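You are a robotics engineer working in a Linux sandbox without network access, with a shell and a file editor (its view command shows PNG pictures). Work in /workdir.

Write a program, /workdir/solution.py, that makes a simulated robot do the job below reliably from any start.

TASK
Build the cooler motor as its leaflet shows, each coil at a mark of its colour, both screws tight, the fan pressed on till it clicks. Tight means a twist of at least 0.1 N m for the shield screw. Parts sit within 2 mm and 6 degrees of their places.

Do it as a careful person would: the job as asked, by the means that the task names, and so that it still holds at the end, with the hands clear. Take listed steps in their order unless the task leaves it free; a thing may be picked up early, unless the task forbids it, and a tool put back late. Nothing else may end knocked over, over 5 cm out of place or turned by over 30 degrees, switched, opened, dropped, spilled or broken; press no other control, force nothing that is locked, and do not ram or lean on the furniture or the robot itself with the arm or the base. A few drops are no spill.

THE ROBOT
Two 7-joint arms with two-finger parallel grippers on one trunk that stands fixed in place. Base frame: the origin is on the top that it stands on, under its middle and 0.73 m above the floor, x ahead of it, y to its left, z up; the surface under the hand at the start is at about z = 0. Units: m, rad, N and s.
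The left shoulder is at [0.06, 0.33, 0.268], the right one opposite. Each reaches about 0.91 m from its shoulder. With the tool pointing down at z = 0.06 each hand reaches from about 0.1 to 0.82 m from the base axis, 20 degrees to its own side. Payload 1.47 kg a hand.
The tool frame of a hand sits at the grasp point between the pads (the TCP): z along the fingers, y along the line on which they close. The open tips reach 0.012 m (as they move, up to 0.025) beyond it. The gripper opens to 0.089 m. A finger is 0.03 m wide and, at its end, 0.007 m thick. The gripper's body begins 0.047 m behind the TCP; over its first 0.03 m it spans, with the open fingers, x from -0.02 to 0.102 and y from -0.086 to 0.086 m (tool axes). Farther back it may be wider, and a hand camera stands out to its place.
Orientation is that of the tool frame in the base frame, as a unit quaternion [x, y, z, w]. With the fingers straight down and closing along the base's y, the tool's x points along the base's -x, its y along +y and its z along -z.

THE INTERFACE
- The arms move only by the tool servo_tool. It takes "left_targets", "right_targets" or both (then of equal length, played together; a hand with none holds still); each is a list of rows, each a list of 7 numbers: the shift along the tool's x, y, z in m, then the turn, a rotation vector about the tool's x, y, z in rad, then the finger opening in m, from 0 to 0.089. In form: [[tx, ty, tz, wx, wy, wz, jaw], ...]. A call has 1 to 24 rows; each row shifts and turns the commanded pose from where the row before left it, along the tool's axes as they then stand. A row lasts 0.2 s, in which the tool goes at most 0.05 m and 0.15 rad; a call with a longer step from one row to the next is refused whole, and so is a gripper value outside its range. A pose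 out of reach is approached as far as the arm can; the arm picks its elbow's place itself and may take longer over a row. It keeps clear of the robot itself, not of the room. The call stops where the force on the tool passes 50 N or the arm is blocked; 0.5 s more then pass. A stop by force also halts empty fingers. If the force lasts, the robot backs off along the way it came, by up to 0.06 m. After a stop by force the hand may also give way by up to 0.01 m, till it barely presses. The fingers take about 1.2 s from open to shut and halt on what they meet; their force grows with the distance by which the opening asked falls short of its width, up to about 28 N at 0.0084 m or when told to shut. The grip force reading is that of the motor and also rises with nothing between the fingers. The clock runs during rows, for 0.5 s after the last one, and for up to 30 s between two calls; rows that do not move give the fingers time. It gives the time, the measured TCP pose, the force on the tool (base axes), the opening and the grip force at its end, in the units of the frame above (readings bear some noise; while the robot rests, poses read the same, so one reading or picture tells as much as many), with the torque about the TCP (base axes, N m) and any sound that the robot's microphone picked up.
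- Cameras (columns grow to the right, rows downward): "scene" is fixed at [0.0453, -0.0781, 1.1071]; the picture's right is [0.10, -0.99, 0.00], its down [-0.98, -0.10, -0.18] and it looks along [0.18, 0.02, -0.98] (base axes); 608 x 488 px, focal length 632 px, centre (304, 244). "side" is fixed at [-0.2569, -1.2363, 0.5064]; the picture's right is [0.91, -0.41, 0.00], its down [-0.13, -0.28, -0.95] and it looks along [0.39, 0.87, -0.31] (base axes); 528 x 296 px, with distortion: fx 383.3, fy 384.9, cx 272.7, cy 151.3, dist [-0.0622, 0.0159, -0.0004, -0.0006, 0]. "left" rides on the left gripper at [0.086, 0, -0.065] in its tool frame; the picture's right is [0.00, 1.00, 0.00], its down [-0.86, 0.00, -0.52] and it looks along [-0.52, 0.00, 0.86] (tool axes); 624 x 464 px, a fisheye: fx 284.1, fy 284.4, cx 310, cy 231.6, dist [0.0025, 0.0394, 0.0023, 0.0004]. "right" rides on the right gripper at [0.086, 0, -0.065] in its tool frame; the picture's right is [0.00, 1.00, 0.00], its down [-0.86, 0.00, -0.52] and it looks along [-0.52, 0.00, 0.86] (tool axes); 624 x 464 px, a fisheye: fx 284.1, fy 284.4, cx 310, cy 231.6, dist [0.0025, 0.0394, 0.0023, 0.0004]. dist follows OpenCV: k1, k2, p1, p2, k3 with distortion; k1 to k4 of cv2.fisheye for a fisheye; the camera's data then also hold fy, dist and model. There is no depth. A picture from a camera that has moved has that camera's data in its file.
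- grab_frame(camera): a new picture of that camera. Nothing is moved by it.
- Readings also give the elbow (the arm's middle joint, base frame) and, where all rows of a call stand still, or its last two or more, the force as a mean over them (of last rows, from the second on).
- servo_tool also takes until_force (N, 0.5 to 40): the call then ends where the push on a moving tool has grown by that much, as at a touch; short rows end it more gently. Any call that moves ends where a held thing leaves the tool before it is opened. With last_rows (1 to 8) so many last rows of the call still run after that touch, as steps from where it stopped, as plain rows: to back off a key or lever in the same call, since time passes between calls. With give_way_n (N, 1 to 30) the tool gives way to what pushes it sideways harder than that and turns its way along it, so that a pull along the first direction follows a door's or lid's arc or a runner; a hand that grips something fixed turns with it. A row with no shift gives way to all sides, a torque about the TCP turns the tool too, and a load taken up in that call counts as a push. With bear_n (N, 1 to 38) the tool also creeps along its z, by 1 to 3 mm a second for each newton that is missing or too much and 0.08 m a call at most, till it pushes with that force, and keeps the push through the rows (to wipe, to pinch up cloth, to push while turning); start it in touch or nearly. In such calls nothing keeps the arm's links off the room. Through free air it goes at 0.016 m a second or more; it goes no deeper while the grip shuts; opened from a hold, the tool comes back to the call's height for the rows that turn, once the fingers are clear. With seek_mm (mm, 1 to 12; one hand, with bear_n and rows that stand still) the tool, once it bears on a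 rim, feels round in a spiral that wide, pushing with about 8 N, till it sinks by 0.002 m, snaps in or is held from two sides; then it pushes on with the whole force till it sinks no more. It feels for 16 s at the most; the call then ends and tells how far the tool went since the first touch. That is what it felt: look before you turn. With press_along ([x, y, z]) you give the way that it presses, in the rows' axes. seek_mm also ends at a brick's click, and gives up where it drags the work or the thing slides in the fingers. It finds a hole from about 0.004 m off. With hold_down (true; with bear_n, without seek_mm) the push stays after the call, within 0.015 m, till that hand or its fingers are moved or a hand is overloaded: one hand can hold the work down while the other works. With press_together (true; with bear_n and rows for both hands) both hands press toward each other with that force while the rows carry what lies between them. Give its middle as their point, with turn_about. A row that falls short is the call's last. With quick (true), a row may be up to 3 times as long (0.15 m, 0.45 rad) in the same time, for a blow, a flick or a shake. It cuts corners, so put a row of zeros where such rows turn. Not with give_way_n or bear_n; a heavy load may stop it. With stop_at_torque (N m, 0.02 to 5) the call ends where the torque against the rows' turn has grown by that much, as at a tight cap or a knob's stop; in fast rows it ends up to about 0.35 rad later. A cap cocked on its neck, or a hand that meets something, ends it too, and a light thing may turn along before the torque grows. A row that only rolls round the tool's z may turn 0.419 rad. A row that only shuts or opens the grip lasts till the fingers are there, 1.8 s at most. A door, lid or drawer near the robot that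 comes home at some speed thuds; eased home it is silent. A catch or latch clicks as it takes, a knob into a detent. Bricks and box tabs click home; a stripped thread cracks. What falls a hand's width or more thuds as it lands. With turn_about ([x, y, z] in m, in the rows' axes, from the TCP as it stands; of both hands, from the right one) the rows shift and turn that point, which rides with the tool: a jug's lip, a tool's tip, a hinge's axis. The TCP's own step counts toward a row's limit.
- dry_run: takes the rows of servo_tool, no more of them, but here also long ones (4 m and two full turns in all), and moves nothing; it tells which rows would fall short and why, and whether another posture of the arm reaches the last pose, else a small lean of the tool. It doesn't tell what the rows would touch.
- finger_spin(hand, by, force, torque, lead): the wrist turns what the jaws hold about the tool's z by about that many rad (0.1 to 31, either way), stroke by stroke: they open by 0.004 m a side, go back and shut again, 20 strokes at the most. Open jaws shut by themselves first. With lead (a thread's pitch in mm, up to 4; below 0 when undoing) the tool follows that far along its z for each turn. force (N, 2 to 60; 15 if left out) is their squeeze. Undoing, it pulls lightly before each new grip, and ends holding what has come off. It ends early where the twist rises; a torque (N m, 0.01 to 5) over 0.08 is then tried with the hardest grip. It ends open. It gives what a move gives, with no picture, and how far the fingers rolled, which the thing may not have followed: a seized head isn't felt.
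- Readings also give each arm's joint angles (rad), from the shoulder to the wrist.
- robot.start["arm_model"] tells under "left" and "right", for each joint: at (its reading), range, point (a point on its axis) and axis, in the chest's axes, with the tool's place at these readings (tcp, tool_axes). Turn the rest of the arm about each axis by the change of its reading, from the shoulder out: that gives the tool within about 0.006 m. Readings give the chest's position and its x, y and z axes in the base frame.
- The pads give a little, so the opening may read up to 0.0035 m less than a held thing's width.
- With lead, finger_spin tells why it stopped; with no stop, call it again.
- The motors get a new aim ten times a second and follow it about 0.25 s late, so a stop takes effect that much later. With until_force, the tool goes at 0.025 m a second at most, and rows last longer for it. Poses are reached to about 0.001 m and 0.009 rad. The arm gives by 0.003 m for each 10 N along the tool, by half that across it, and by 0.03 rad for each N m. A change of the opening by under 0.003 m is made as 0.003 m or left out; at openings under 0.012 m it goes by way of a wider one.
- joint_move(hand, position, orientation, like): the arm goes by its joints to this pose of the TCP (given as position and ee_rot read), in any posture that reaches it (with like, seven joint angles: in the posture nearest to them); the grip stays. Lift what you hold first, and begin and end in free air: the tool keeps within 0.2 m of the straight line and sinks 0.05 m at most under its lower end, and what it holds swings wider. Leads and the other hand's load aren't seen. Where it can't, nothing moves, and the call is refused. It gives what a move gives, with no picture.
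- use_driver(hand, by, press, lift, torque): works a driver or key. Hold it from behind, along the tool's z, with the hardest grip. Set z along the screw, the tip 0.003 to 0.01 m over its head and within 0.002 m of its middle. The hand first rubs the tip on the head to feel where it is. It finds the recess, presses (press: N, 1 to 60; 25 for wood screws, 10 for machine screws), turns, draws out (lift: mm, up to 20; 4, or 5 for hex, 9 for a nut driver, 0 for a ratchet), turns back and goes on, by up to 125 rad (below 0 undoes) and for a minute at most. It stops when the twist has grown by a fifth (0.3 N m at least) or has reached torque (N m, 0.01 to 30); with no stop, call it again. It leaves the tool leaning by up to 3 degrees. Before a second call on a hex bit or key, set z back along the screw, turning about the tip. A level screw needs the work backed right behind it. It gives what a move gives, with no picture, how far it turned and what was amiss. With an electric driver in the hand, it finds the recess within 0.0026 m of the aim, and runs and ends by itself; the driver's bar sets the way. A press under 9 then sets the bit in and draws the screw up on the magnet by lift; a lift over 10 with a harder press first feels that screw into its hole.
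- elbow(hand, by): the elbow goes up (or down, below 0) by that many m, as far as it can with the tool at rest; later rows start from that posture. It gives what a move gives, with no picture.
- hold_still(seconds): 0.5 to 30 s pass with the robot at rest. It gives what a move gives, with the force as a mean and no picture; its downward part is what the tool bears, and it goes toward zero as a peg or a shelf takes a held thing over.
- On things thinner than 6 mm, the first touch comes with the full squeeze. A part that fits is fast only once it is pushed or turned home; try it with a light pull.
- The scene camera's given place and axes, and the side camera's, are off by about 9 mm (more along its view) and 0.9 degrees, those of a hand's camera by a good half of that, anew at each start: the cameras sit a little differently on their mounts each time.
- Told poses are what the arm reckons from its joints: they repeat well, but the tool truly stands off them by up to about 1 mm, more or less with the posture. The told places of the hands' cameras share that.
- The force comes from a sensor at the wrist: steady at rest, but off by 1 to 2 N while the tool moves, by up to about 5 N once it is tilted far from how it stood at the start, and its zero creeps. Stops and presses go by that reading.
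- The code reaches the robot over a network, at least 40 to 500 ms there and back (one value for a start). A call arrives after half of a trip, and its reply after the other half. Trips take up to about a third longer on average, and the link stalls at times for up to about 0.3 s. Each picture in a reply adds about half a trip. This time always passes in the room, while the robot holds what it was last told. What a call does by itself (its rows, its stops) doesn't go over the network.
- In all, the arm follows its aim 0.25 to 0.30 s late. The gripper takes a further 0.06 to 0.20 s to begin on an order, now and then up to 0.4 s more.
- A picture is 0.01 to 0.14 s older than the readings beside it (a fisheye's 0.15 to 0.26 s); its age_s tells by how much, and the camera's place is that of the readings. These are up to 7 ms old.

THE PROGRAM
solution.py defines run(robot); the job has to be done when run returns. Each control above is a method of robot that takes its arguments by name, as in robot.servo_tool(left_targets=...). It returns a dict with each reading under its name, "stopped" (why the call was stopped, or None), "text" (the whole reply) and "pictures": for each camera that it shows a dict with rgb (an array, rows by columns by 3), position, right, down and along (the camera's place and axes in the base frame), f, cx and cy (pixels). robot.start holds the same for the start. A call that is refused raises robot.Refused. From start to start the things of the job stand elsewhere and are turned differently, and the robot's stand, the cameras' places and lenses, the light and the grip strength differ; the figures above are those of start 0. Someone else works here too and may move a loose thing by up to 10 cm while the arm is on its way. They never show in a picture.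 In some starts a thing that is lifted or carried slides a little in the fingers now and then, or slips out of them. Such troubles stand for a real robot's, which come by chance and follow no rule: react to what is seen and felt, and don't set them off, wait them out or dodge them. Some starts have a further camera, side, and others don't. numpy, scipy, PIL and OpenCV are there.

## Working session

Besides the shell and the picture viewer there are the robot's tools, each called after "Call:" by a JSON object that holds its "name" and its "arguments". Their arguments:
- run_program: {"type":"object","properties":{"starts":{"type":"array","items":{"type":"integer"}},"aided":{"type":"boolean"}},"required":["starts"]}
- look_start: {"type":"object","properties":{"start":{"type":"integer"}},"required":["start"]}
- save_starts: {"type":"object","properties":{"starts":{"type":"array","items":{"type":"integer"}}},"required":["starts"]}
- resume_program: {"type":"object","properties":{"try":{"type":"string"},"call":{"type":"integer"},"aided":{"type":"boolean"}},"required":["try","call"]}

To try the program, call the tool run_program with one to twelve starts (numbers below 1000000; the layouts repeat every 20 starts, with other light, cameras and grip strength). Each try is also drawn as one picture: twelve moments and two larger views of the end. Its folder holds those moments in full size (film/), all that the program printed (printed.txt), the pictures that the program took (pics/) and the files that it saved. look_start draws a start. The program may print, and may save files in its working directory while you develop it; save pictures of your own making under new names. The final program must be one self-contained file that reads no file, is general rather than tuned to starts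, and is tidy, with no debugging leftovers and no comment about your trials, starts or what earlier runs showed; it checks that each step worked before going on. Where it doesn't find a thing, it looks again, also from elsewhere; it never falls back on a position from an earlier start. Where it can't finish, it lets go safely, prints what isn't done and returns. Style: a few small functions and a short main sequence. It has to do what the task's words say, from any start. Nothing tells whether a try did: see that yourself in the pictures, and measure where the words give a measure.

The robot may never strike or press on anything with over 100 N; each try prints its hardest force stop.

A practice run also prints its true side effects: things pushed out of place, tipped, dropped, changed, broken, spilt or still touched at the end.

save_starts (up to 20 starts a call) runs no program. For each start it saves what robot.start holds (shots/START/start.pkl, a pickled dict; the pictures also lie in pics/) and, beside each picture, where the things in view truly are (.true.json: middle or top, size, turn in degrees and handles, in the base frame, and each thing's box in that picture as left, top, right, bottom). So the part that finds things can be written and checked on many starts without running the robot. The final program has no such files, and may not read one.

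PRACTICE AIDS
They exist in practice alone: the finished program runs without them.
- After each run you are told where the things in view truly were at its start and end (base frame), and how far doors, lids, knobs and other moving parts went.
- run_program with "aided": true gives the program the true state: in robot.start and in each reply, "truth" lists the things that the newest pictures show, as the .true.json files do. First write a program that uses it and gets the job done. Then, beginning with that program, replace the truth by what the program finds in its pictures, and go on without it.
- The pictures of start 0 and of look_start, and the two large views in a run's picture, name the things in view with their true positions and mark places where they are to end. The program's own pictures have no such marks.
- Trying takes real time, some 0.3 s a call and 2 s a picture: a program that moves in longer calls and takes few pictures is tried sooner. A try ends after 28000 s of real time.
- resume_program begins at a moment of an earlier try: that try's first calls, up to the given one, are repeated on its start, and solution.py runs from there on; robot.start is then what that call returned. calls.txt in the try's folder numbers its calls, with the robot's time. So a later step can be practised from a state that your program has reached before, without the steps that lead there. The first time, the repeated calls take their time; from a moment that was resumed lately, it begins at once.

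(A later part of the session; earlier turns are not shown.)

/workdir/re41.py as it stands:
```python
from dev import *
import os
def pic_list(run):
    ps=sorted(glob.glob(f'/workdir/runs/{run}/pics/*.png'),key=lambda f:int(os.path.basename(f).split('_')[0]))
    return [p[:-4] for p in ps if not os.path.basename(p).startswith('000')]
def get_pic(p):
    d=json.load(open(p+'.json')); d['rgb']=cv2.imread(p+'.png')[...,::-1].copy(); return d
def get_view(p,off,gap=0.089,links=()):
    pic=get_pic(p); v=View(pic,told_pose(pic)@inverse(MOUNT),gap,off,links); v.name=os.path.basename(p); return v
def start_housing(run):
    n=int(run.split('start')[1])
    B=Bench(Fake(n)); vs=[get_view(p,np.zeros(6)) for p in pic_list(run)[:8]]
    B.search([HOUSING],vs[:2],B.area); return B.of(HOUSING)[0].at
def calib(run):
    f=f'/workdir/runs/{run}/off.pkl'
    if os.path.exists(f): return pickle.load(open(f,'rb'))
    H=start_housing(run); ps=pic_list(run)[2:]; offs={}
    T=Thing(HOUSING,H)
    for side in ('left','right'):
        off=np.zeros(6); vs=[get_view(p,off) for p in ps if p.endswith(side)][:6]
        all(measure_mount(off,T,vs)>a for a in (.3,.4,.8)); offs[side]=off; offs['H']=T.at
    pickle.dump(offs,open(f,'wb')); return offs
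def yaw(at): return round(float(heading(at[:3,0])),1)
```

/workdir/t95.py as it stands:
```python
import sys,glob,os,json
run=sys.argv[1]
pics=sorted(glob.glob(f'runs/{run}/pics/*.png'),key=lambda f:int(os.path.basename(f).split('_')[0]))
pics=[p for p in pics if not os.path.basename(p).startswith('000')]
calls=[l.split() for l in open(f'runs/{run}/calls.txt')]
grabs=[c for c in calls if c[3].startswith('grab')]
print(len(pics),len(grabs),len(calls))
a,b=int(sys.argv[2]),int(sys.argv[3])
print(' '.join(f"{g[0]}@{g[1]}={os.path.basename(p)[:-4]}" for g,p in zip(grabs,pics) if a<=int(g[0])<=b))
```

View /workdir/runs/046_start143/film.png

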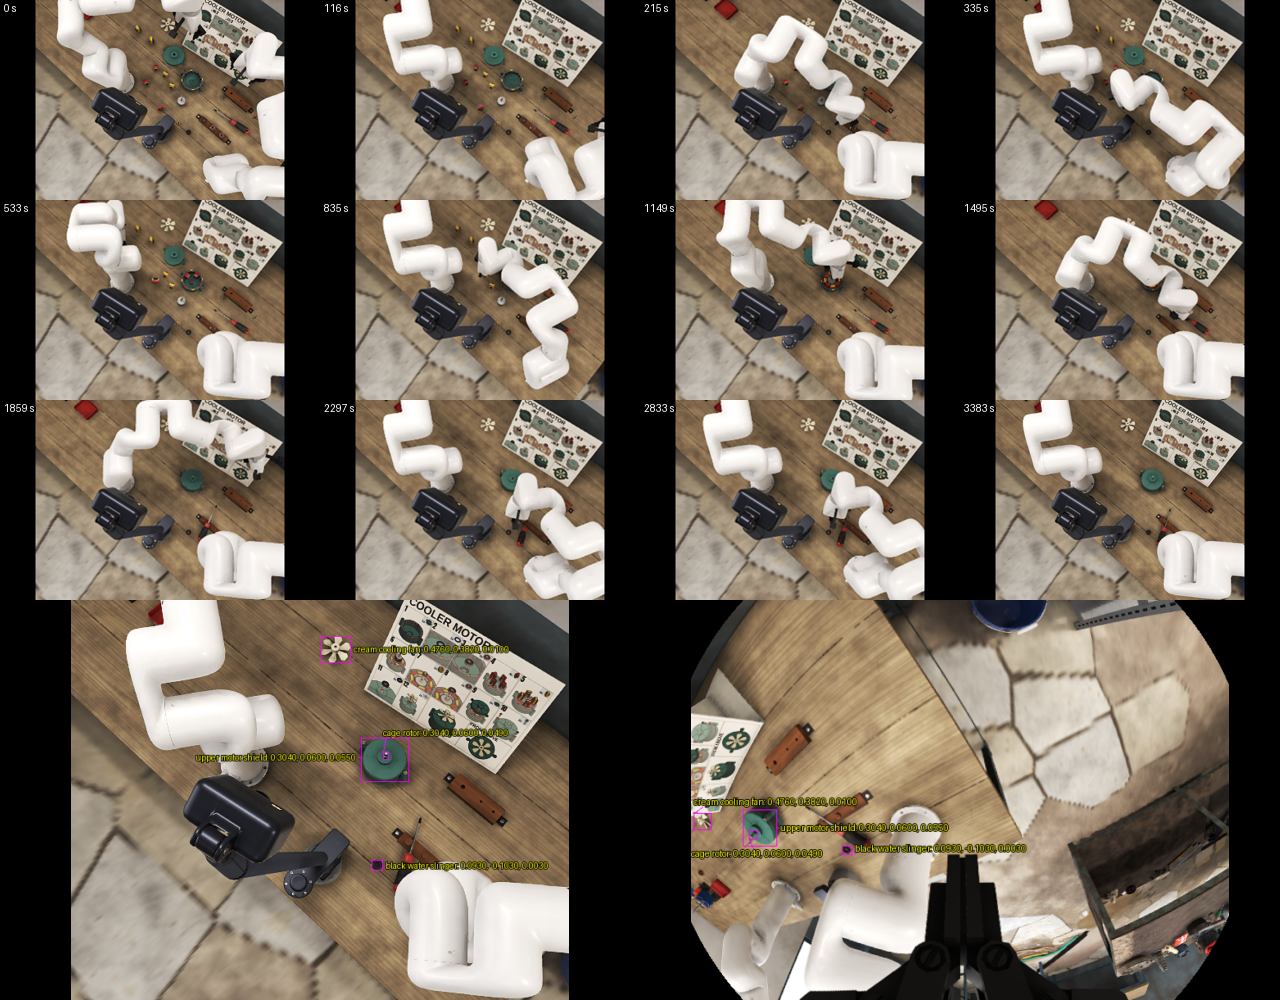

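View /workdir/runs/046_start140/film.png

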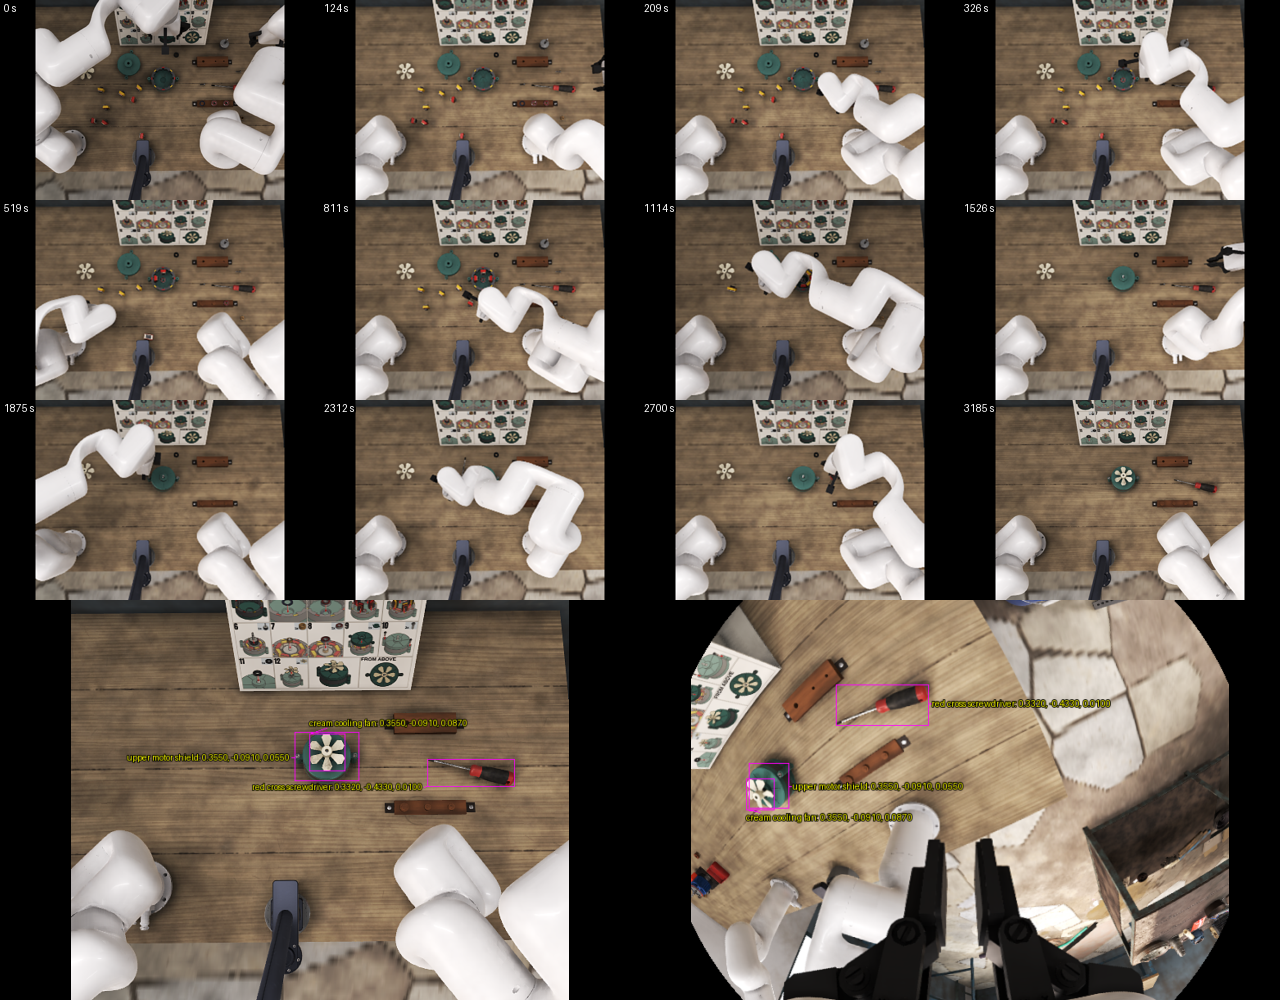

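```bash
cd /workdir; cat src/b_things.py; cat t102.py; awk '$2>1780 && $2<2080' runs/046_start143/calls.txt | awk '{printf "%s@%s:%s ", $1,$2,substr($4,1,1)}' | cut -c1-2500
```

```text
# ---------------------------------------------------------------- the things of the job (sizes in mm)

@dataclass(eq=False)
class Kind:
    """A shape about its own middle, the ways it can rest (a tilt, and turns to try), the turns that leave it
    looking the same, its telltale colour and the size of the spot that has it, and how many of it there are."""
    name: str
    solids: list
    stances: list = ()
    twins: list = (np.eye(4),)
    key: str = "any"
    spot: float = 8
    count: int = 1

    def __post_init__(self):
        self.corners = np.concatenate([solid.corners for solid in self.solids])
        self.radius = np.linalg.norm(self.corners, axis=1).max()
        self.skins = [skin([solid], 0.03) if solid.radius > 0.06 else solid.corners for solid in self.solids]
        self.normals = np.concatenate([solid.normals for solid in self.solids])
        faces = [(solid.colour, side) for solid in self.solids for side in solid.sides]
        self.colours = np.array([colour for colour, _ in faces] + ["none"])
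        self.regions = np.array([faces.index(face) for face in faces] + [-1])

    def foot(self, at):
        return carried(at, self.corners)[:, 2].min()

    def resting(self, at, floor=0.0):
        """The pose, lowered or raised till the shape stands on a floor of that height."""
        return shift(z=floor - self.foot(at)) @ at

    def poses(self, place, floor=0.0, stance=0):
        tilt, angles = self.stances[stance]
        return [self.resting(shift(*place) @ turn("z", angle) @ tilt, floor) for angle in angles]

    def stance_of(self, at):
        return int(np.argmax([max((at @ twin)[2, :3] @ tilt[2, :3] for twin in self.twins) for tilt, _ in self.stances]))

    def nearest_twin(self, at, wanted):
        return max((at @ twin for twin in self.twins), key=lambda twin: (twin * wanted)[:3, :3].sum())


def ring(colour, radius, half, bore, bore_colour="hole"):
    return [rod(colour, both(half), radius), rod(bore_colour, both(half + 0.02), bore)]


def coil(tape):
    return [slab("iron", (-12.7, -9.6), both(7.5), both(12)),
            slab("white", (-9.5, -8.1), both(9.7), both(17.5)),
            slab("copper", (-8.1, 7.3), both(9.4), both(18.8), both(12.4)),
            slab(tape, (-5.6, 4.9), both(10.5), both(20), both(12.9)),
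            slab("iron", (7.3, 13.3), both(2.9), both(12), both(5.1))]


def around(solid, angles):
    return [solid.placed(turn("z", angle)) for angle in angles]


def turns(step, span=360):
    return range(0, span, step)


def twins(step, flips=(0,)):
    return [turn("z", angle) @ turn("x", flip) for angle in turns(step) for flip in flips]


UPRIGHT, LYING = np.eye(4), turn("y", 90)
RING_STANCES, RING_TWINS = [(UPRIGHT, [0]), (LYING, turns(20, 180))], twins(15, (0, 180))
COIL_STANCES = [(UPRIGHT, turns(15)), (turn("y", -90), turns(15, 180)), (turn("y", 90), turns(15, 180)),
                *[(turn("x", 90) @ turn("z", roll), turns(15)) for roll in (12.9, -129.4)]]
ON_ITS_SIDE = 3  # the last of these in which a coil is set down
MARK_RADIUS, MARK_HEIGHT, LUG_RADIUS, COIL_RADIUS, PEG_HEIGHT, RIB_HEIGHT = 0.0527, 0.0422, 0.066, 0.035, 0.014, 0.01
MARKS = [(turn("z", angle) @ shift(MARK_RADIUS, 0, 0.0212))[:3, 3] for angle in turns(45)]  # from the housing's middle

WASHER = Kind("washer", ring("blue", 13, 1, 7.7, "any"), RING_STANCES[:1], RING_TWINS, "blue")
BEARING = Kind("bearing", [rod("steel", both(4), 13), rod("seal", both(4.01), 11), rod("steel", both(4.02), 6.8),
                           rod("hole", both(4.03), 5.2)], RING_STANCES, RING_TWINS, "seal", 7, 2)
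COIL_LEANS = [turn("y", angle) for angle in (-45, -22, 22, 45)] + [turn("x", angle) for angle in (-50, -25, 25, 50)]
RED_COIL = Kind("red coil", coil("red"), COIL_STANCES, twins(360, (0, 180)), "red", 8, 4)
YELLOW_COIL = Kind("yellow coil", coil("yellow"), COIL_STANCES, twins(360, (0, 180)), "yellow", 8, 4)
ROTOR = Kind("rotor", [rod("core", (-32.5, -6.5), 21.8), rod("grey", (-34.2, -4.8), 20), rod("steel", (-42.2, 26.8), 5),
                       rod("steel", (26.8, 42.2), 4)],
             [(UPRIGHT, [0]), (turn("y", 28), turns(15)), (LYING, turns(8))], twins(15), "grey", 12)
SPACER = Kind("spacer", ring("brass", 8, 4.5, 5.2), RING_STANCES, RING_TWINS, "brass", 5)
SHIELD = Kind("shield", [rod("teal", (-13, 0), 56), rod("teal", (0, 5), 56, 19), rod("teal", (5, 13), 19),
                         rod("hole", (13, 13.02), 6)]
              + [solid for y in both(66) for solid in (rod("teal", (-13, -5), 7.5, y=y),
                                                       rod("any", (-5, -4.98), 3.4, y=y))]
              + [slab("teal", both(5), both(66), (-13, -5.05))], [(UPRIGHT, turns(6, 180))], twins(180), "teal", 30)
CLOSED = Kind("closed motor", [*SHIELD.solids[:3], rod("other", (-55, -13), 54.8), slab("other", both(5), both(66), (-55, -5.05))]
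              + [solid for y in both(66) for solid in (rod("other", (-55, -5), 7.5, y=y), rod("any", (-5, 2), 5, y=y))],
              key="teal", spot=10)  # in the shield's frame
LUG = Kind("lug", [rod("teal", (-6, 2), 7.5), rod("hole", (2, 2.02), 3.5)])  # in the frame of a screw dropped into it
SCREW = Kind("screw", [rod("screw", (8, 12), 5.5), rod("screw", (-12, 8), 3)],
             [(turn("y", 81), turns(9)), (turn("y", 180), [0])], twins(15), "screw", 5, 2)
SLINGER = Kind("slinger", ring("black", 13, 3, 4, "any"), RING_STANCES, RING_TWINS, "black")
FAN = Kind("fan", [rod("cream", both(10), 12), rod("any", both(10.02), 4.2)]
           + around(prism("cream", [(x, s * y) for x, y in ((11, 4.5), (33, 12), (42, 6.5)) for s in (1, -1)], (-6, -3)),
                    turns(60)),
           [(UPRIGHT, turns(10, 60))], twins(60), "cream", 20)
DRIVER = Kind("driver", [rod("red", (-102, -96), 10, 14.5), rod("red", (-96, -85), 14.5, 16), rod("black", (-85, -50), 16),
                         rod("black", (-50, -23), 16, 12.5), rod("red", (-23, 0), 12.5), rod("any", (0, 87), 2.6),
                         rod("black", (87, 98.5), 2.7), rod("black", (98.5, 102), 2.7, 0.7)],
              [(turn("y", 93.7), turns(6))], twins(90), "black", 12)
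HOUSING = Kind("housing", [rod("teal", (-21, -16), 55)] + [rod("teal", both(21), 7.5, y=y) for y in both(66)]
               + around(slab("teal", (13.6, 50), both(5.7), (-16, -11), both(20.8)), turns(45))
               + [solid for s in (1, -1) for solid in around(prism("stator", [
                   (43.5, s * 3.9), (43.5, s * 18), (50.8, s * 21), (53.1, s * 14.4), (54.5, s * 7.7)], (-11, 21)), turns(45))]
               + around(slab("stator", (49, 54.8), both(7.7), (-11, 21)), turns(45))
               + around(slab("red", (50.3, 54.8), both(6.1), (21, 21.2)), turns(90))
               + around(slab("yellow", (50.3, 54.8), both(6.1), (21, 21.2)), (45, 135, 225, 315)),
               [(UPRIGHT, turns(6, 180))], twins(180), "teal", 25)
BLOCK = Kind("block", [slab("brown", both(25), both(75), both(7.5)), slab("any", both(11), both(97), (-7.5, -3))],
             [(UPRIGHT, turns(6, 180))], twins(180), "brown", 25)
RAIL = Kind("rail", [slab("laden", both(17.5), both(85), both(4)), slab("tab", both(11), both(107), (-4, 0.5)),
                     slab("laden", both(9), both(71), (4, 10))], [(UPRIGHT, turns(6, 180))], twins(180), "brown", 25)
LEAFLET = Kind("leaflet", [Solid([(x, y, z) for y in both(210) for x, z in ((-97, -132), (97, -132), (58, 133))],
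                                 "card"), slab("any", both(105), both(215), (-132, -131))],
               [(UPRIGHT, range(-40, 41, 4))], key="card", spot=80)
TIP = np.array([0, 0, 0.102])
BIT = Kind("driver's bit", [solid.placed(shift(*-TIP)) for solid in DRIVER.solids[-3:]])
BIT.radius = 0.012  # only its end is looked at
POST = Kind("post", [rod("any", (0, 45), 52), slab("any", (-40, 62), both(30), (45, 125)), rod("any", (125, 600), 22)])
COLUMN = Kind("arm's column", [rod("any", (0, 12), 65), rod("any", (12, 300), 50),
                               rod("any", (0, 40), 35, x=-75)])


@dataclass(eq=False)
class Thing:
    kind: Kind
    at: np.ndarray
    score: float = 0.0
    fitted: bool = False  # a part of the motor by now
    tried: tuple = ()  # tool poses from which it was reached for

    @property
    def place(self):
        return self.at[:3, 3]

    @property
    def top(self):
        return carried(self.at, self.kind.corners)[:, 2].max()
import sys
from re41 import *
run=sys.argv[1]; P=np.array(eval(sys.argv[2])); a,b=int(sys.argv[3]),int(sys.argv[4]); rad=float(sys.argv[5]) if len(sys.argv)>5 else 0.05; far=float(sys.argv[6]) if len(sys.argv)>6 else 0.45
ims=[]
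for p in pic_list(run):
    n=int(os.path.basename(p).split('_')[0])
    if not a<=n<=b: continue
    d=json.load(open(p+'.json')); e=np.array(d['position'])
    if length(e-P)>far or unit(P-e)@np.array(d['along'])<0.5: continue
    v=get_view(p,np.zeros(6)); pt=Patch(v,P,rad,200); im=np.clip(255*(np.maximum(pt.rgb,0)/255)**(1/1.3),0,255).astype(np.uint8)
    ims.append(txt(np.ascontiguousarray(im[::-1,::-1]),f"{v.name} d={length(e-P):.2f}"))
print(len(ims)); ims=ims[:24]
while len(ims)%6: ims.append(np.zeros_like(ims[0]))
cv2.imwrite('v/a.jpg',np.vstack([np.hstack(ims[i:i+6]) for i in range(0,len(ims),6)])[...,::-1])
795@1780.6:j 796@1783.1:s 797@1786.1:j 798@1786.2:g 799@1792.7:j 800@1792.8:g 801@1794.9:j 802@1795.0:g 803@1797.2:j 804@1797.3:g 805@1811.8:j 806@1811.8:g 807@1814.2:j 808@1814.2:g 809@1816.5:j 810@1816.5:g 811@1818.1:j 812@1818.2:g 813@1819.8:j 814@1819.8:g 815@1821.4:j 816@1821.5:g 817@1826.2:j 818@1826.3:g 819@1828.4:s 820@1831.2:j 821@1834.2:j 822@1834.3:g 823@1858.8:j 824@1858.9:g 825@1861.2:j 826@1861.3:g 827@1865.3:j 828@1865.5:g 829@1868.1:j 830@1868.2:g 831@1870.7:j 832@1870.8:g 833@1872.5:j 834@1873.9:j 835@1874.0:g 836@1878.7:j 837@1878.8:g 838@1881.5:j 839@1881.6:g 840@1888.3:j 841@1888.4:g 842@1892.5:j 843@1892.5:g 844@1894.8:j 845@1898.2:j 846@1898.2:g 847@1901.9:j 848@1902.0:g 849@1905.6:j 850@1905.7:g 851@1926.4:j 852@1926.5:g 853@1928.2:j 854@1928.3:g 855@1930.1:j 856@1930.2:g 857@1934.6:j 858@1934.7:g 859@1936.5:j 860@1936.6:g 861@1940.1:j 862@1940.2:g 863@1947.1:j 864@1947.2:g 865@1949.1:j 866@1949.2:g 867@1950.5:j 868@1950.5:g 869@1957.2:j 870@1957.3:g 871@1960.9:j 872@1961.0:g 873@1963.7:j 874@1963.8:g 875@1967.3:j 876@1967.3:g 877@1969.1:j 878@1969.2:g 879@1973.5:j 880@1973.6:g 881@1977.6:j 882@1977.6:g 883@1979.5:j 884@1979.6:g 885@1982.2:j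 886@1984.4:j 887@1988.0:j 888@1988.1:g 889@1995.3:j 890@1995.4:g 891@2001.9:j 892@2005.0:s 893@2005.1:g 894@2008.0:j 895@2008.1:g 896@2012.3:j 897@2012.4:g 898@2019.2:j 899@2019.3:g 900@2026.0:j 901@2026.2:g 902@2032.8:j 903@2033.1:g 904@2037.1:j 905@2037.2:g 906@2057.9:s 907@2061.2:j 908@2064.4:j 909@2064.4:g 910@2067.1:s 911@2070.4:s 912@2070.5:g 913@2074.6:s 914@2076.2:s 
```

```bash
cd /workdir; python t95.py 046_start143 690 900 | cut -c1-3000; python t95.py 046_start140 900 1300 | cut -c1-3500
```

```text
347 347 1359
699@1601.2=751_right 701@1602.8=753_right 706@1620.4=758_left 709@1626.0=761_left 715@1638.4=767_left 718@1642.2=770_left 723@1649.1=775_left 741@1686.4=794_right 744@1691.9=797_right 750@1704.2=803_right 753@1708.6=806_right 758@1715.2=811_right 787@1760.3=841_right 790@1766.7=844_right 798@1786.2=852_right 800@1792.8=854_right 802@1795.0=856_right 804@1797.3=858_right 806@1811.8=860_right 808@1814.2=862_right 810@1816.5=864_right 812@1818.2=866_right 814@1819.8=868_right 816@1821.5=870_right 818@1826.3=872_right 822@1834.3=876_left 824@1858.9=879_left 826@1861.3=881_left 828@1865.5=883_left 830@1868.2=885_left 832@1870.8=887_left 835@1874.0=890_left 837@1878.8=892_left 839@1881.6=894_left 841@1888.4=896_left 843@1892.5=898_left 846@1898.2=901_right 848@1902.0=903_right 850@1905.7=905_right 852@1926.5=907_right 854@1928.3=909_right 856@1930.2=911_right 858@1934.7=913_right 860@1936.6=915_right 862@1940.2=917_right 864@1947.2=919_right 866@1949.2=921_right 868@1950.5=923_right 870@1957.3=926_right 872@1961.0=928_right 874@1963.8=930_right 876@1967.3=932_right 878@1969.2=934_right 880@1973.6=936_right 882@1977.6=938_right 884@1979.6=940_right 888@1988.1=944_left 890@1995.4=946_left 893@2005.1=949_left 895@2008.1=951_left 897@2012.4=953_left 899@2019.3=955_left
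259 259 1483
900@1911.1=954_left 902@1914.1=956_left 904@1915.2=958_left 974@2057.1=1029_left 981@2078.1=1036_left 983@2079.2=1038_left 986@2083.1=1042_left 989@2088.4=1045_left 991@2091.6=1047_left 993@2092.7=1049_left 1027@2165.1=1083_left 1033@2184.8=1089_left 1035@2185.9=1091_left 1037@2188.0=1093_left 1039@2193.0=1096_left 1050@2214.1=1107_right 1059@2233.5=1116_left 1062@2240.7=1119_left 1070@2260.5=1127_left 1072@2262.4=1129_left 1074@2265.2=1131_left 1078@2274.3=1135_right 1082@2294.6=1139_right 1085@2300.8=1142_right 1092@2320.5=1150_right 1094@2325.0=1152_right 1096@2327.0=1154_right 1098@2328.7=1156_right 1102@2349.3=1160_right 1105@2356.1=1163_right 1113@2376.8=1171_right 1115@2381.2=1173_right 1117@2383.3=1175_right 1119@2384.8=1177_right 1123@2404.9=1181_right 1126@2411.8=1184_right 1133@2431.8=1191_right 1135@2435.6=1194_right 1137@2437.6=1196_right 1139@2439.2=1198_right 1143@2457.8=1202_right 1146@2464.7=1205_right 1153@2484.9=1212_right 1155@2488.7=1214_right 1157@2490.7=1216_right 1159@2492.3=1218_right 1163@2516.7=1222_left 1166@2522.4=1225_left 1173@2540.3=1232_left 1175@2542.6=1234_left 1177@2544.6=1236_left 1179@2549.0=1238_left 1183@2565.1=1243_left 1186@2571.6=1246_left 1192@2587.2=1252_left 1200@2601.6=1260_left 1203@2608.2=1263_left 1209@2625.1=1269_left 1224@2657.7=1284_right 1226@2658.8=1286_right 1229@2662.3=1289_right 1232@2667.8=1292_right 1234@2672.2=1294_right 1236@2673.3=1296_right 1243@2689.8=1303_right 1249@2706.2=1310_right 1251@2707.2=1312_right 1254@2710.9=1315_right 1257@2715.4=1318_right 1259@2718.1=1320_right 1261@2719.2=1322_right
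```

```bash
cd /workdir; python t102.py 046_start143 "(0.17,-0.15,0.01)" 841 975 0.13 0.36; cp v/a.jpg v/a143.jpg; python t102.py 046_start140 "(0.45,-0.15,0.01)" 1139 1269 0.13 0.36; cp v/a.jpg v/a140.jpg; awk '$1>=780 && $1<=800' runs/046_start143/calls.txt | cut -c1-80 | tr '\n' ';'
```

```text
26
32
780 1747.3 s servo_tool;781 1750.8 s servo_tool;782 1754.2 s servo_tool;783 1755.4 s servo_tool;784 1756.3 s servo_tool;785 1757.9 s servo_tool;786 1760.2 s joint_move;787 1760.3 s grab_frame;788 1763.3 s servo_tool;789 1766.6 s servo_tool;790 1766.7 s grab_frame;791 1770.7 s servo_tool;792 1775.3 s servo_tool;793 1776.6 s servo_tool;794 1778.7 s servo_tool;795 1780.6 s joint_move;796 1783.1 s servo_tool;797 1786.1 s joint_move;798 1786.2 s grab_frame;799 1792.7 s joint_move;800 1792.8 s grab_frame;
```

View /workdir/v/a143.jpg

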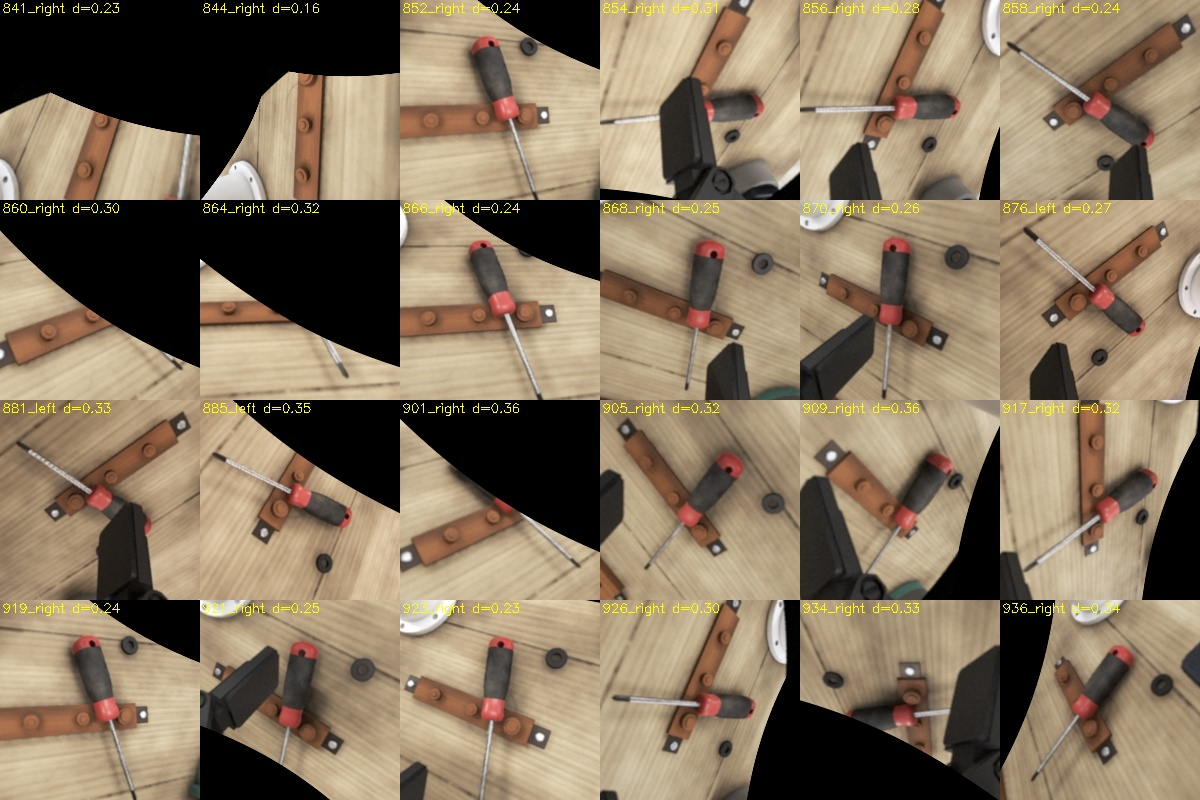

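View /workdir/v/a140.jpg

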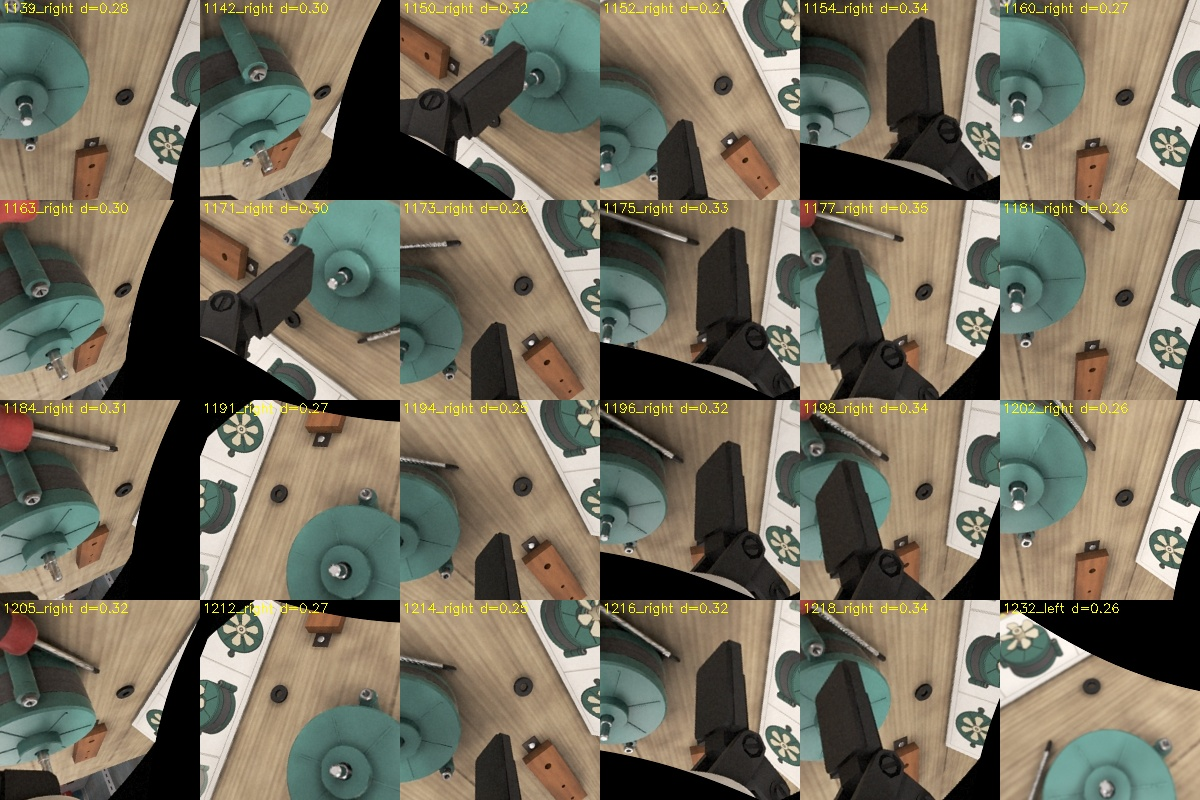

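```bash
cd /workdir; cat dev.py | head -50; cat t111.py | head -40; grep -n "^def refine" -A52 src/c_vision.py
```

```text
from lib import *
import pickle, time
from mont import mont
np.set_printoptions(precision=4,suppress=True,linewidth=170)
MOUNT=pose(Rotation.from_euler('zxy',[90,0,-31.1],degrees=True).as_matrix(),(0.086,0,-0.0645))
D2={'l':np.array([-.0012,-.0023,.0079,-.0034,.0035,.0039]),'r':np.array([-.0025,-.0034,-.0027,-.007,-.0047,.009])}
def load(f,d):
    pic=pickle.load(open(f if f.endswith('.pkl') else f+'.pkl','rb'))
    return View(pic,told_pose(pic)@inverse(MOUNT),pic['gap'],d)
def overlay(v,kind,at,n=300,pad=1.15,lines=True,gain=1.4,extra=()):
    p=Patch(v,at[:3,3],pad*kind.radius+0.003,n); im=np.clip(255*(np.maximum(p.rgb,0)/255)**(1/gain),0,255).astype(np.uint8)
    if lines:
      for k,a in ((kind,at),*extra):
        f=k.regions[p.draw(k.solids,a)[1]]; e=(f!=np.roll(f,1,0))|(f!=np.roll(f,1,1)); im[e]=(im[e]*0.4+np.array([0,255,0])*0.6)
      im[~p.free]=im[~p.free]//2+np.array([0,0,70],np.uint8)
    return np.ascontiguousarray(im[::-1,::-1])
def txt(im,s,y=12):
    cv2.putText(im,s,(2,y),0,0.42,(255,255,0),1); return im
KN={'washer':WASHER,'bearing':BEARING,'red pole':RED_COIL,'yellow pole':YELLOW_COIL,'rotor spacer':SPACER,'cage rotor':ROTOR,'motor shield':SHIELD,'shield screw':SCREW,'slinger':SLINGER,'fan':FAN,'screwdriver':DRIVER,'frame':HOUSING,'leaflet':LEAFLET}
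def kind_of(t):
    return next((k for n,k in KN.items() if n in t['name']),None)
def true_pose(t):
    k=kind_of(t); y=t['yaw']
    if k in (SHIELD,HOUSING,LEAFLET): y+=90
    at=shift(*t['centre'])@turn('z',y)
    if k is DRIVER: at=at@k.stances[0][0]
    return at
def dataset(d):
    data,truth,model=pickle.load(open(f'runs/{d}/data.pkl','rb')); return data,truth
def views_of(data,off):
    return [View(pic,told_pose(pic)@inverse(MOUNT),gap,off[side]) for tag,side,pic,tool,gap,tr in data]
class Fake:
    def __init__(s,n): s.start=pickle.load(open(f'/workdir/shots/{n%40}/start.pkl','rb'))
def survey_of(d):
    n=int(d.split('start')[1]); B=Bench(Fake(n)); data,off,things=pickle.load(open(f'runs/{d}/survey.pkl','rb')); vs=[]
    for side,pic,tool,q,q2,gap in data:
        A=B.arms[side=='right']; O=B.other(A); A.angles,O.angles=q,q2; O.tool=O.chain(q2[None])[0][0]
        vs.append(View(pic,tool,gap,off[side],A.links(False)+O.links(True))); vs[-1].side=side
    return B,vs,things
def masked(v):
    im=v.rgb.astype(np.uint8).copy(); im[v.free==0]=im[v.free==0]//2+np.array([0,0,90],np.uint8); return im
import json,glob
def all_truth(n):
    out=[]
    for m in (n%20,n%20+20):
      for f in glob.glob(f'/workdir/shots/{m}/pics/*.true.json'):
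        t=json.load(open(f)); t=t if isinstance(t,list) else t['things']
        for x in t:
            if kind_of(x) and not any(o['name']==x['name'] and length(np.subtract(o['centre'],x['centre']))<.006 for o in out): out.append(x)
    return out
from t109 import *
lib.note=lambda *a:None
for case in pickle.load(open('fallen.pkl','rb')):
    B=Bench(Fake(123)); B.things=[Thing(KK[k],*r) for k,*r in case]; B.marks={RED_COIL:[0,90,180,270],YELLOW_COIL:[45,135,225,315]}
    B.things.insert(0,Thing(LEAFLET,shift(.58,.06,.132),1.0)); c=B.things[-1]; st=BEFORE_SCREWING[6]
    goals=dict.fromkeys(B.arms,[shift(z=st.drop*MM)@B.motor@s for s in st.seats(B)]); t=time.time()
    m=best_move(B,c,c.at,goals,HOLDS[c.kind]); w=m or way_aside(B,c,goals) or way_aside(B,c)
    if w and not m:
        (arm,hold,twin),poses=w; tool=twin@hold.tool
        print('aside',arm.side,round(hold.cost,1),hold.width,'tool z',tool[:3,2].round(2),'y',tool[:3,1].round(2),'room',round(B.room(tool,gripper_skin(round(hold.opening/MM)),c),4),'to',poses[0][:3,3].round(2),poses[0][2,:3].round(1),round(time.time()-t))
    else: print('direct' if m else 'NONE',round(time.time()-t))
193:def refine(kind, at, views, freedom, hiding=(), axes=np.eye(3)):
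194-    """The pose at which the shape best fits the views, and how much of their detail it explains. `freedom` is the
195-    expected error along and about `axes` (mm, degrees); `hiding` are things that may stand in the way."""
196-    spread = np.kron(np.eye(2), axes) * np.r_[np.array(freedom[:3]) * MM, np.radians(freedom[3:])]
197-    size = int(np.clip(2 * kind.radius / 0.0005, 80, 220))
198-    patches = [Patch(view, at[:3, 3], 1.1 * kind.radius + 0.005, size) for view in views]
199-    hidden, total = [patch.nearest(hiding) for patch in patches], np.zeros(6)
200-    for softness in (2.5, 2.5, 1.5, 1.5, 0.7, 0, 0, 0):
201-        terms = [outline_terms(patch, kind, nudged(at, spread @ total), depth, softness)
202-                 for patch, depth in zip(patches, hidden)]
203-        normal, pull, explained = (sum(column) for column in zip(*terms))
204-        total += 1.3 * np.linalg.solve(spread.T @ normal @ spread + np.eye(6), spread.T @ pull - total)
205-    return nudged(at, spread @ total), explained
206-
207-
208-def best_fit(kind, starts, views, freedom, hiding=()):
209-    """The best of the poses to which these starts lead."""
210-    return max((refine(kind, at, views, freedom, hiding) for at in starts), key=lambda fit: fit[1])[0]
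211-
212-
213-class Judge:
214-    """Scores poses of a shape near one place by the colours that a view has there: the shape's own colours on
215-    it, and round it the bare bench, or at least not more of the shape's colour."""
216-
217-    def __init__(self, kind, view, place, hiding):
218-        self.kind, self.view = kind, view
219-        self.patch = Patch(view, place, 1.25 * kind.radius + 0.005, 80 if kind in (RAIL, DRIVER, ROTOR) else 44)
220-        self.hidden = self.patch.nearest(hiding)
221-
222-    def tally(self, at, shifts):
223-        """For each shift of the pose: the votes on the shape, their number, those round it, and their number."""
224-        kind, view, patch = self.kind, self.view, self.patch
225-        depth, face = patch.draw(kind.solids, at)
226-        upward = np.r_[kind.normals @ at[2, :3], 0]
227-        colours = np.where((upward > 0.7) & (kind.colours == "core"), "grey", kind.colours)  # there it mirrors the light
228-        colours = np.where((upward > 0.35) | np.isin(colours, STRONG), colours, "any")[face]
229-        depth = np.minimum(depth, 9)
230-        blur = 2 * int(min(1.5 * patch.blur, 3)) + 1
231-        rim = cv2.erode(depth, np.ones((blur, blur))) == 9
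232-        depth = np.where(face < 0, cv2.erode(depth, np.ones((blur + 4, blur + 4))), depth)
233-        colours[face < 0] = "any"
234-        colours[rim] = np.where(np.isinf(self.hidden) & (kind is not LEAFLET), "wood", "rim")[rim]
235-        asked = (depth < 9) & (depth < self.hidden + 0.001) & (colours != "any")
236-        sums = np.zeros((4, len(shifts)))
237-        if asked.any():
238-            points = patch.eye + patch.rays[asked] * depth[asked, None]
239-            still, along_x, along_y = view.pixels(points + np.array([[[0, 0, 0]], [[MM, 0, 0]], [[0, MM, 0]]]))
240-            pixels = still + np.tensordot(np.float32(shifts[:, :2] / MM), [along_x - still, along_y - still], 1)
241-            for colour in set(colours[asked]):
242-                these, row = np.ascontiguousarray(pixels[:, colours[asked] == colour]), 2 * (colour in ("wood", "rim"))
243-                sums[row + 1] += picked(view.free, these).sum(1)
244-                if colour != "rim":
245-                    sums[row] += view.votes(colour, these).sum(1) * (0.4 if row else 1)
```

```bash
cd /workdir; grep -n "^def best_poses" -A32 src/c_vision.py; grep -n "^def likeness" -A22 src/c_vision.py; grep -n "^def hints" -A32 src/c_vision.py; grep -n "^def skin" -A12 src/a_geometry.py; grep -h "gap .* 6.0$\|gap .* 27.5\|gap .* 32" runs/03[79]_*/log.txt | awk '{print $3,$4}' | sort | uniq -c | sort -k3n | awk '{printf "%s/%s ", $2,$3}' | cut -c1-600
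```

```text
261:def best_poses(kind, poses, views, reach, hiding=()):
262-    """These poses, each moved level by up to `reach` to where the views vote most for it: the best few."""
263-    def ranked(candidates, shifts):
264-        judges = [Judge(kind, view, candidates[0][:3, 3], hiding) for view in views]
265-        totals = [sum(judge.tally(at, shifts) for judge in judges)[::2].sum(0) for at in candidates]
266-        return [(total.max(), shift(*shifts[total.argmax()]) @ at) for total, at in zip(totals, candidates)]
267-
268-    step = min(0.2 * kind.radius, 0.8 * kind.spot * MM)
269-    rough = sorted(ranked(poses, level_shifts(reach, 2 * int(reach / step) + 3)), key=lambda pair: -pair[0])
270-    fine = [ranked([at], level_shifts(step, 7))[0] for _, at in rough[:6]]
271-    return [at for _, at in sorted(fine, key=lambda pair: -pair[0])]
272-
273-
274-def greyness(view, points, hiding):
275-    """Where the view shows a level grid of points, and how much greyer it is there than the ground (0 to 1)."""
276-    pixels = view.pixels(points)
277-    free = picked(view.unexplained(hiding), pixels) > 0
278-    tint = np.dstack(tints(picked(np.float32(view.rgb), pixels), view.wood)[:2])
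279-    ground = np.median(tint[free], axis=0) if free.any() else 0
280-    way = np.array([-0.1, 0.22]) - ground
281-    return free, np.clip((tint - ground) @ way / (way @ way + 0.002), -0.2, 1.2)
282-
283-
284-def screw_near(views, place, floor, reach, hiding):
285-    """The screw whose outline best matches what is grey near a place; shadows and grain leave no trace in that."""
286-    step, rim, count = 0.5 * MM, 42, int(reach / (0.5 * MM))
287-    side = np.arange(-count - rim, count + rim + 1) * step
288-    plane = np.dstack([*np.meshgrid(place[0] + side, place[1] + side), np.full((len(side),) * 2, floor + 0.005)])
289-    maps = [[np.float32(free * grey ** power) for power in range(3)] for view in views
290-            for free, grey in [greyness(view, plane, hiding)]]
291-    best = -np.inf, None
292-    for at, odds in [(at, 1 - 0.1 * stance) for stance in (0, 1) for at in SCREW.poses(place, floor, stance)]:
293-        sums = 0
255:def likeness(kind, at, views, hiding=()):
256-    """Up to 1: how well the views agree that the shape is there; 0 if they hardly show it."""
257-    sums = sum(Judge(kind, view, at[:3, 3], hiding).tally(at, np.zeros((1, 3))) for view in views)[:, 0]
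258-    return float(sums[0] / (sums[1] + 10) + sums[2] / (sums[3] + 10))
259-
260-
261-def best_poses(kind, poses, views, reach, hiding=()):
262-    """These poses, each moved level by up to `reach` to where the views vote most for it: the best few."""
263-    def ranked(candidates, shifts):
264-        judges = [Judge(kind, view, candidates[0][:3, 3], hiding) for view in views]
265-        totals = [sum(judge.tally(at, shifts) for judge in judges)[::2].sum(0) for at in candidates]
266-        return [(total.max(), shift(*shifts[total.argmax()]) @ at) for total, at in zip(totals, candidates)]
267-
268-    step = min(0.2 * kind.radius, 0.8 * kind.spot * MM)
269-    rough = sorted(ranked(poses, level_shifts(reach, 2 * int(reach / step) + 3)), key=lambda pair: -pair[0])
270-    fine = [ranked([at], level_shifts(step, 7))[0] for _, at in rough[:6]]
271-    return [at for _, at in sorted(fine, key=lambda pair: -pair[0])]
272-
273-
274-def greyness(view, points, hiding):
275-    """Where the view shows a level grid of points, and how much greyer it is there than the ground (0 to 1)."""
276-    pixels = view.pixels(points)
277-    free = picked(view.unexplained(hiding), pixels) > 0
310:def hints(kind, colour, views, area, hiding):
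311-    """Places within the area (x from, to; y from, to) that have a spot of that colour and bare bench nearby,
312-    best first."""
313-    spacing = max(0.002, kind.spot * MM / 5)
314-    height = 0.5 * kind.poses((0, 0, 0))[0][2, 3] + 0.006
315-    x, y = np.meshgrid(np.arange(*area[0], spacing), np.arange(*area[1], spacing))
316-    grid, sums = np.dstack([x, y, np.full(x.shape, height)]), np.zeros((3, *x.shape))
317-    for view in views:
318-        rows = np.abs(y[:, 0] - view.eye[1]) < 0.25 + view.eye[2] / 2
319-        if not rows.any():
320-            continue
321-        pixels = view.pixels(grid[rows])
322-        weight = picked(view.unexplained(hiding), pixels) * (0.09 / ((grid[rows] - view.eye) ** 2).sum(2)) ** 3
323-        sums[:, rows] += weight * np.array([np.maximum(view.votes(colour, pixels), 0), view.votes("wood", pixels) > -0.2,
324-                                            np.ones(weight.shape)])
325-    share, wood = sums[:2] / (sums[2] + 0.02)
326-    sigma = kind.spot * MM / spacing
327-    spots = blurred(share, sigma) - 0.7 * blurred(share, 2.5 * sigma)
328-    peaks = (spots == cv2.dilate(spots, np.ones((5, 5)))) & (spots > 0.04)
329-    peaks &= blurred(wood, (0.02 + kind.radius / 2) / spacing) > 0.1
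330-    return grid[peaks][np.argsort(-spots[peaks])]
331-
332-
333-def leaflet_pose(at, views):
334-    """The leaflet is too large for one picture. This is the pose near `at` at which, in all views together,
335-    its foot and its sides part the white of the card from the rest."""
336-    foot = shift(-0.097, 0, -0.132)
337-    for reach in (0.03, 0.03, 0.012, 0.012, 0.005, 0.0025):
338-        rims = [[(-out, y, 0) for y in np.linspace(-0.18, 0.18, 13)]
339-                + [(up, side * (0.21 + out), 0) for up in np.linspace(0.04, 0.2, 6) for side in (1, -1)] for out in both(reach)]
340-        poses = [at @ foot @ shift(*step) @ turn("z", angle) for step in level_shifts(reach, 5)
341-                 for angle in np.linspace(-250, 250, 5) * reach]
342-        inner, outer = np.stack([carried(guess @ turn("y", -59.7), rims) for guess in poses], 1)
146:def skin(solids, spacing):
147-    """Points all over the solids' surfaces."""
148-    points = []
149-    for solid in solids:
150-        for a, b, c in solid.corners[ConvexHull(solid.corners).simplices]:
151-            count = int(max(length(b - a), length(c - a), length(c - b)) / spacing) + 2
152-            u, v = np.mgrid[:count, :count].reshape(2, -1, 1) / (count - 1)
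153-            points.append((a + u * (b - a) + v * (c - a))[(u + v)[:, 0] < 1.001])
154-    points = np.concatenate(points)
155-    return points[np.unique((points / spacing * 1.5).round(), axis=0, return_index=True)[1]]
156-
157-
158-def finger_reach(gap):
26.9/27.5 27.7/27.5 27.8/27.5 27.9/27.5 28.2/27.5 28.5/27.5 28.8/27.5 29.2/27.5 27.3/27.5 27.5/27.5 28.0/27.5 27.4/27.5 27.1/27.5 27.2/27.5 28.4/27.5 28.3/27.5 27.6/27.5 28.1/27.5 29.1/32.0 29.2/32.0 29.4/32.0 29.7/32.0 29.9/32.0 30.0/32.0 30.4/32.0 29.3/32.0 29.5/32.0 30.1/32.0 29.6/32.0 
```

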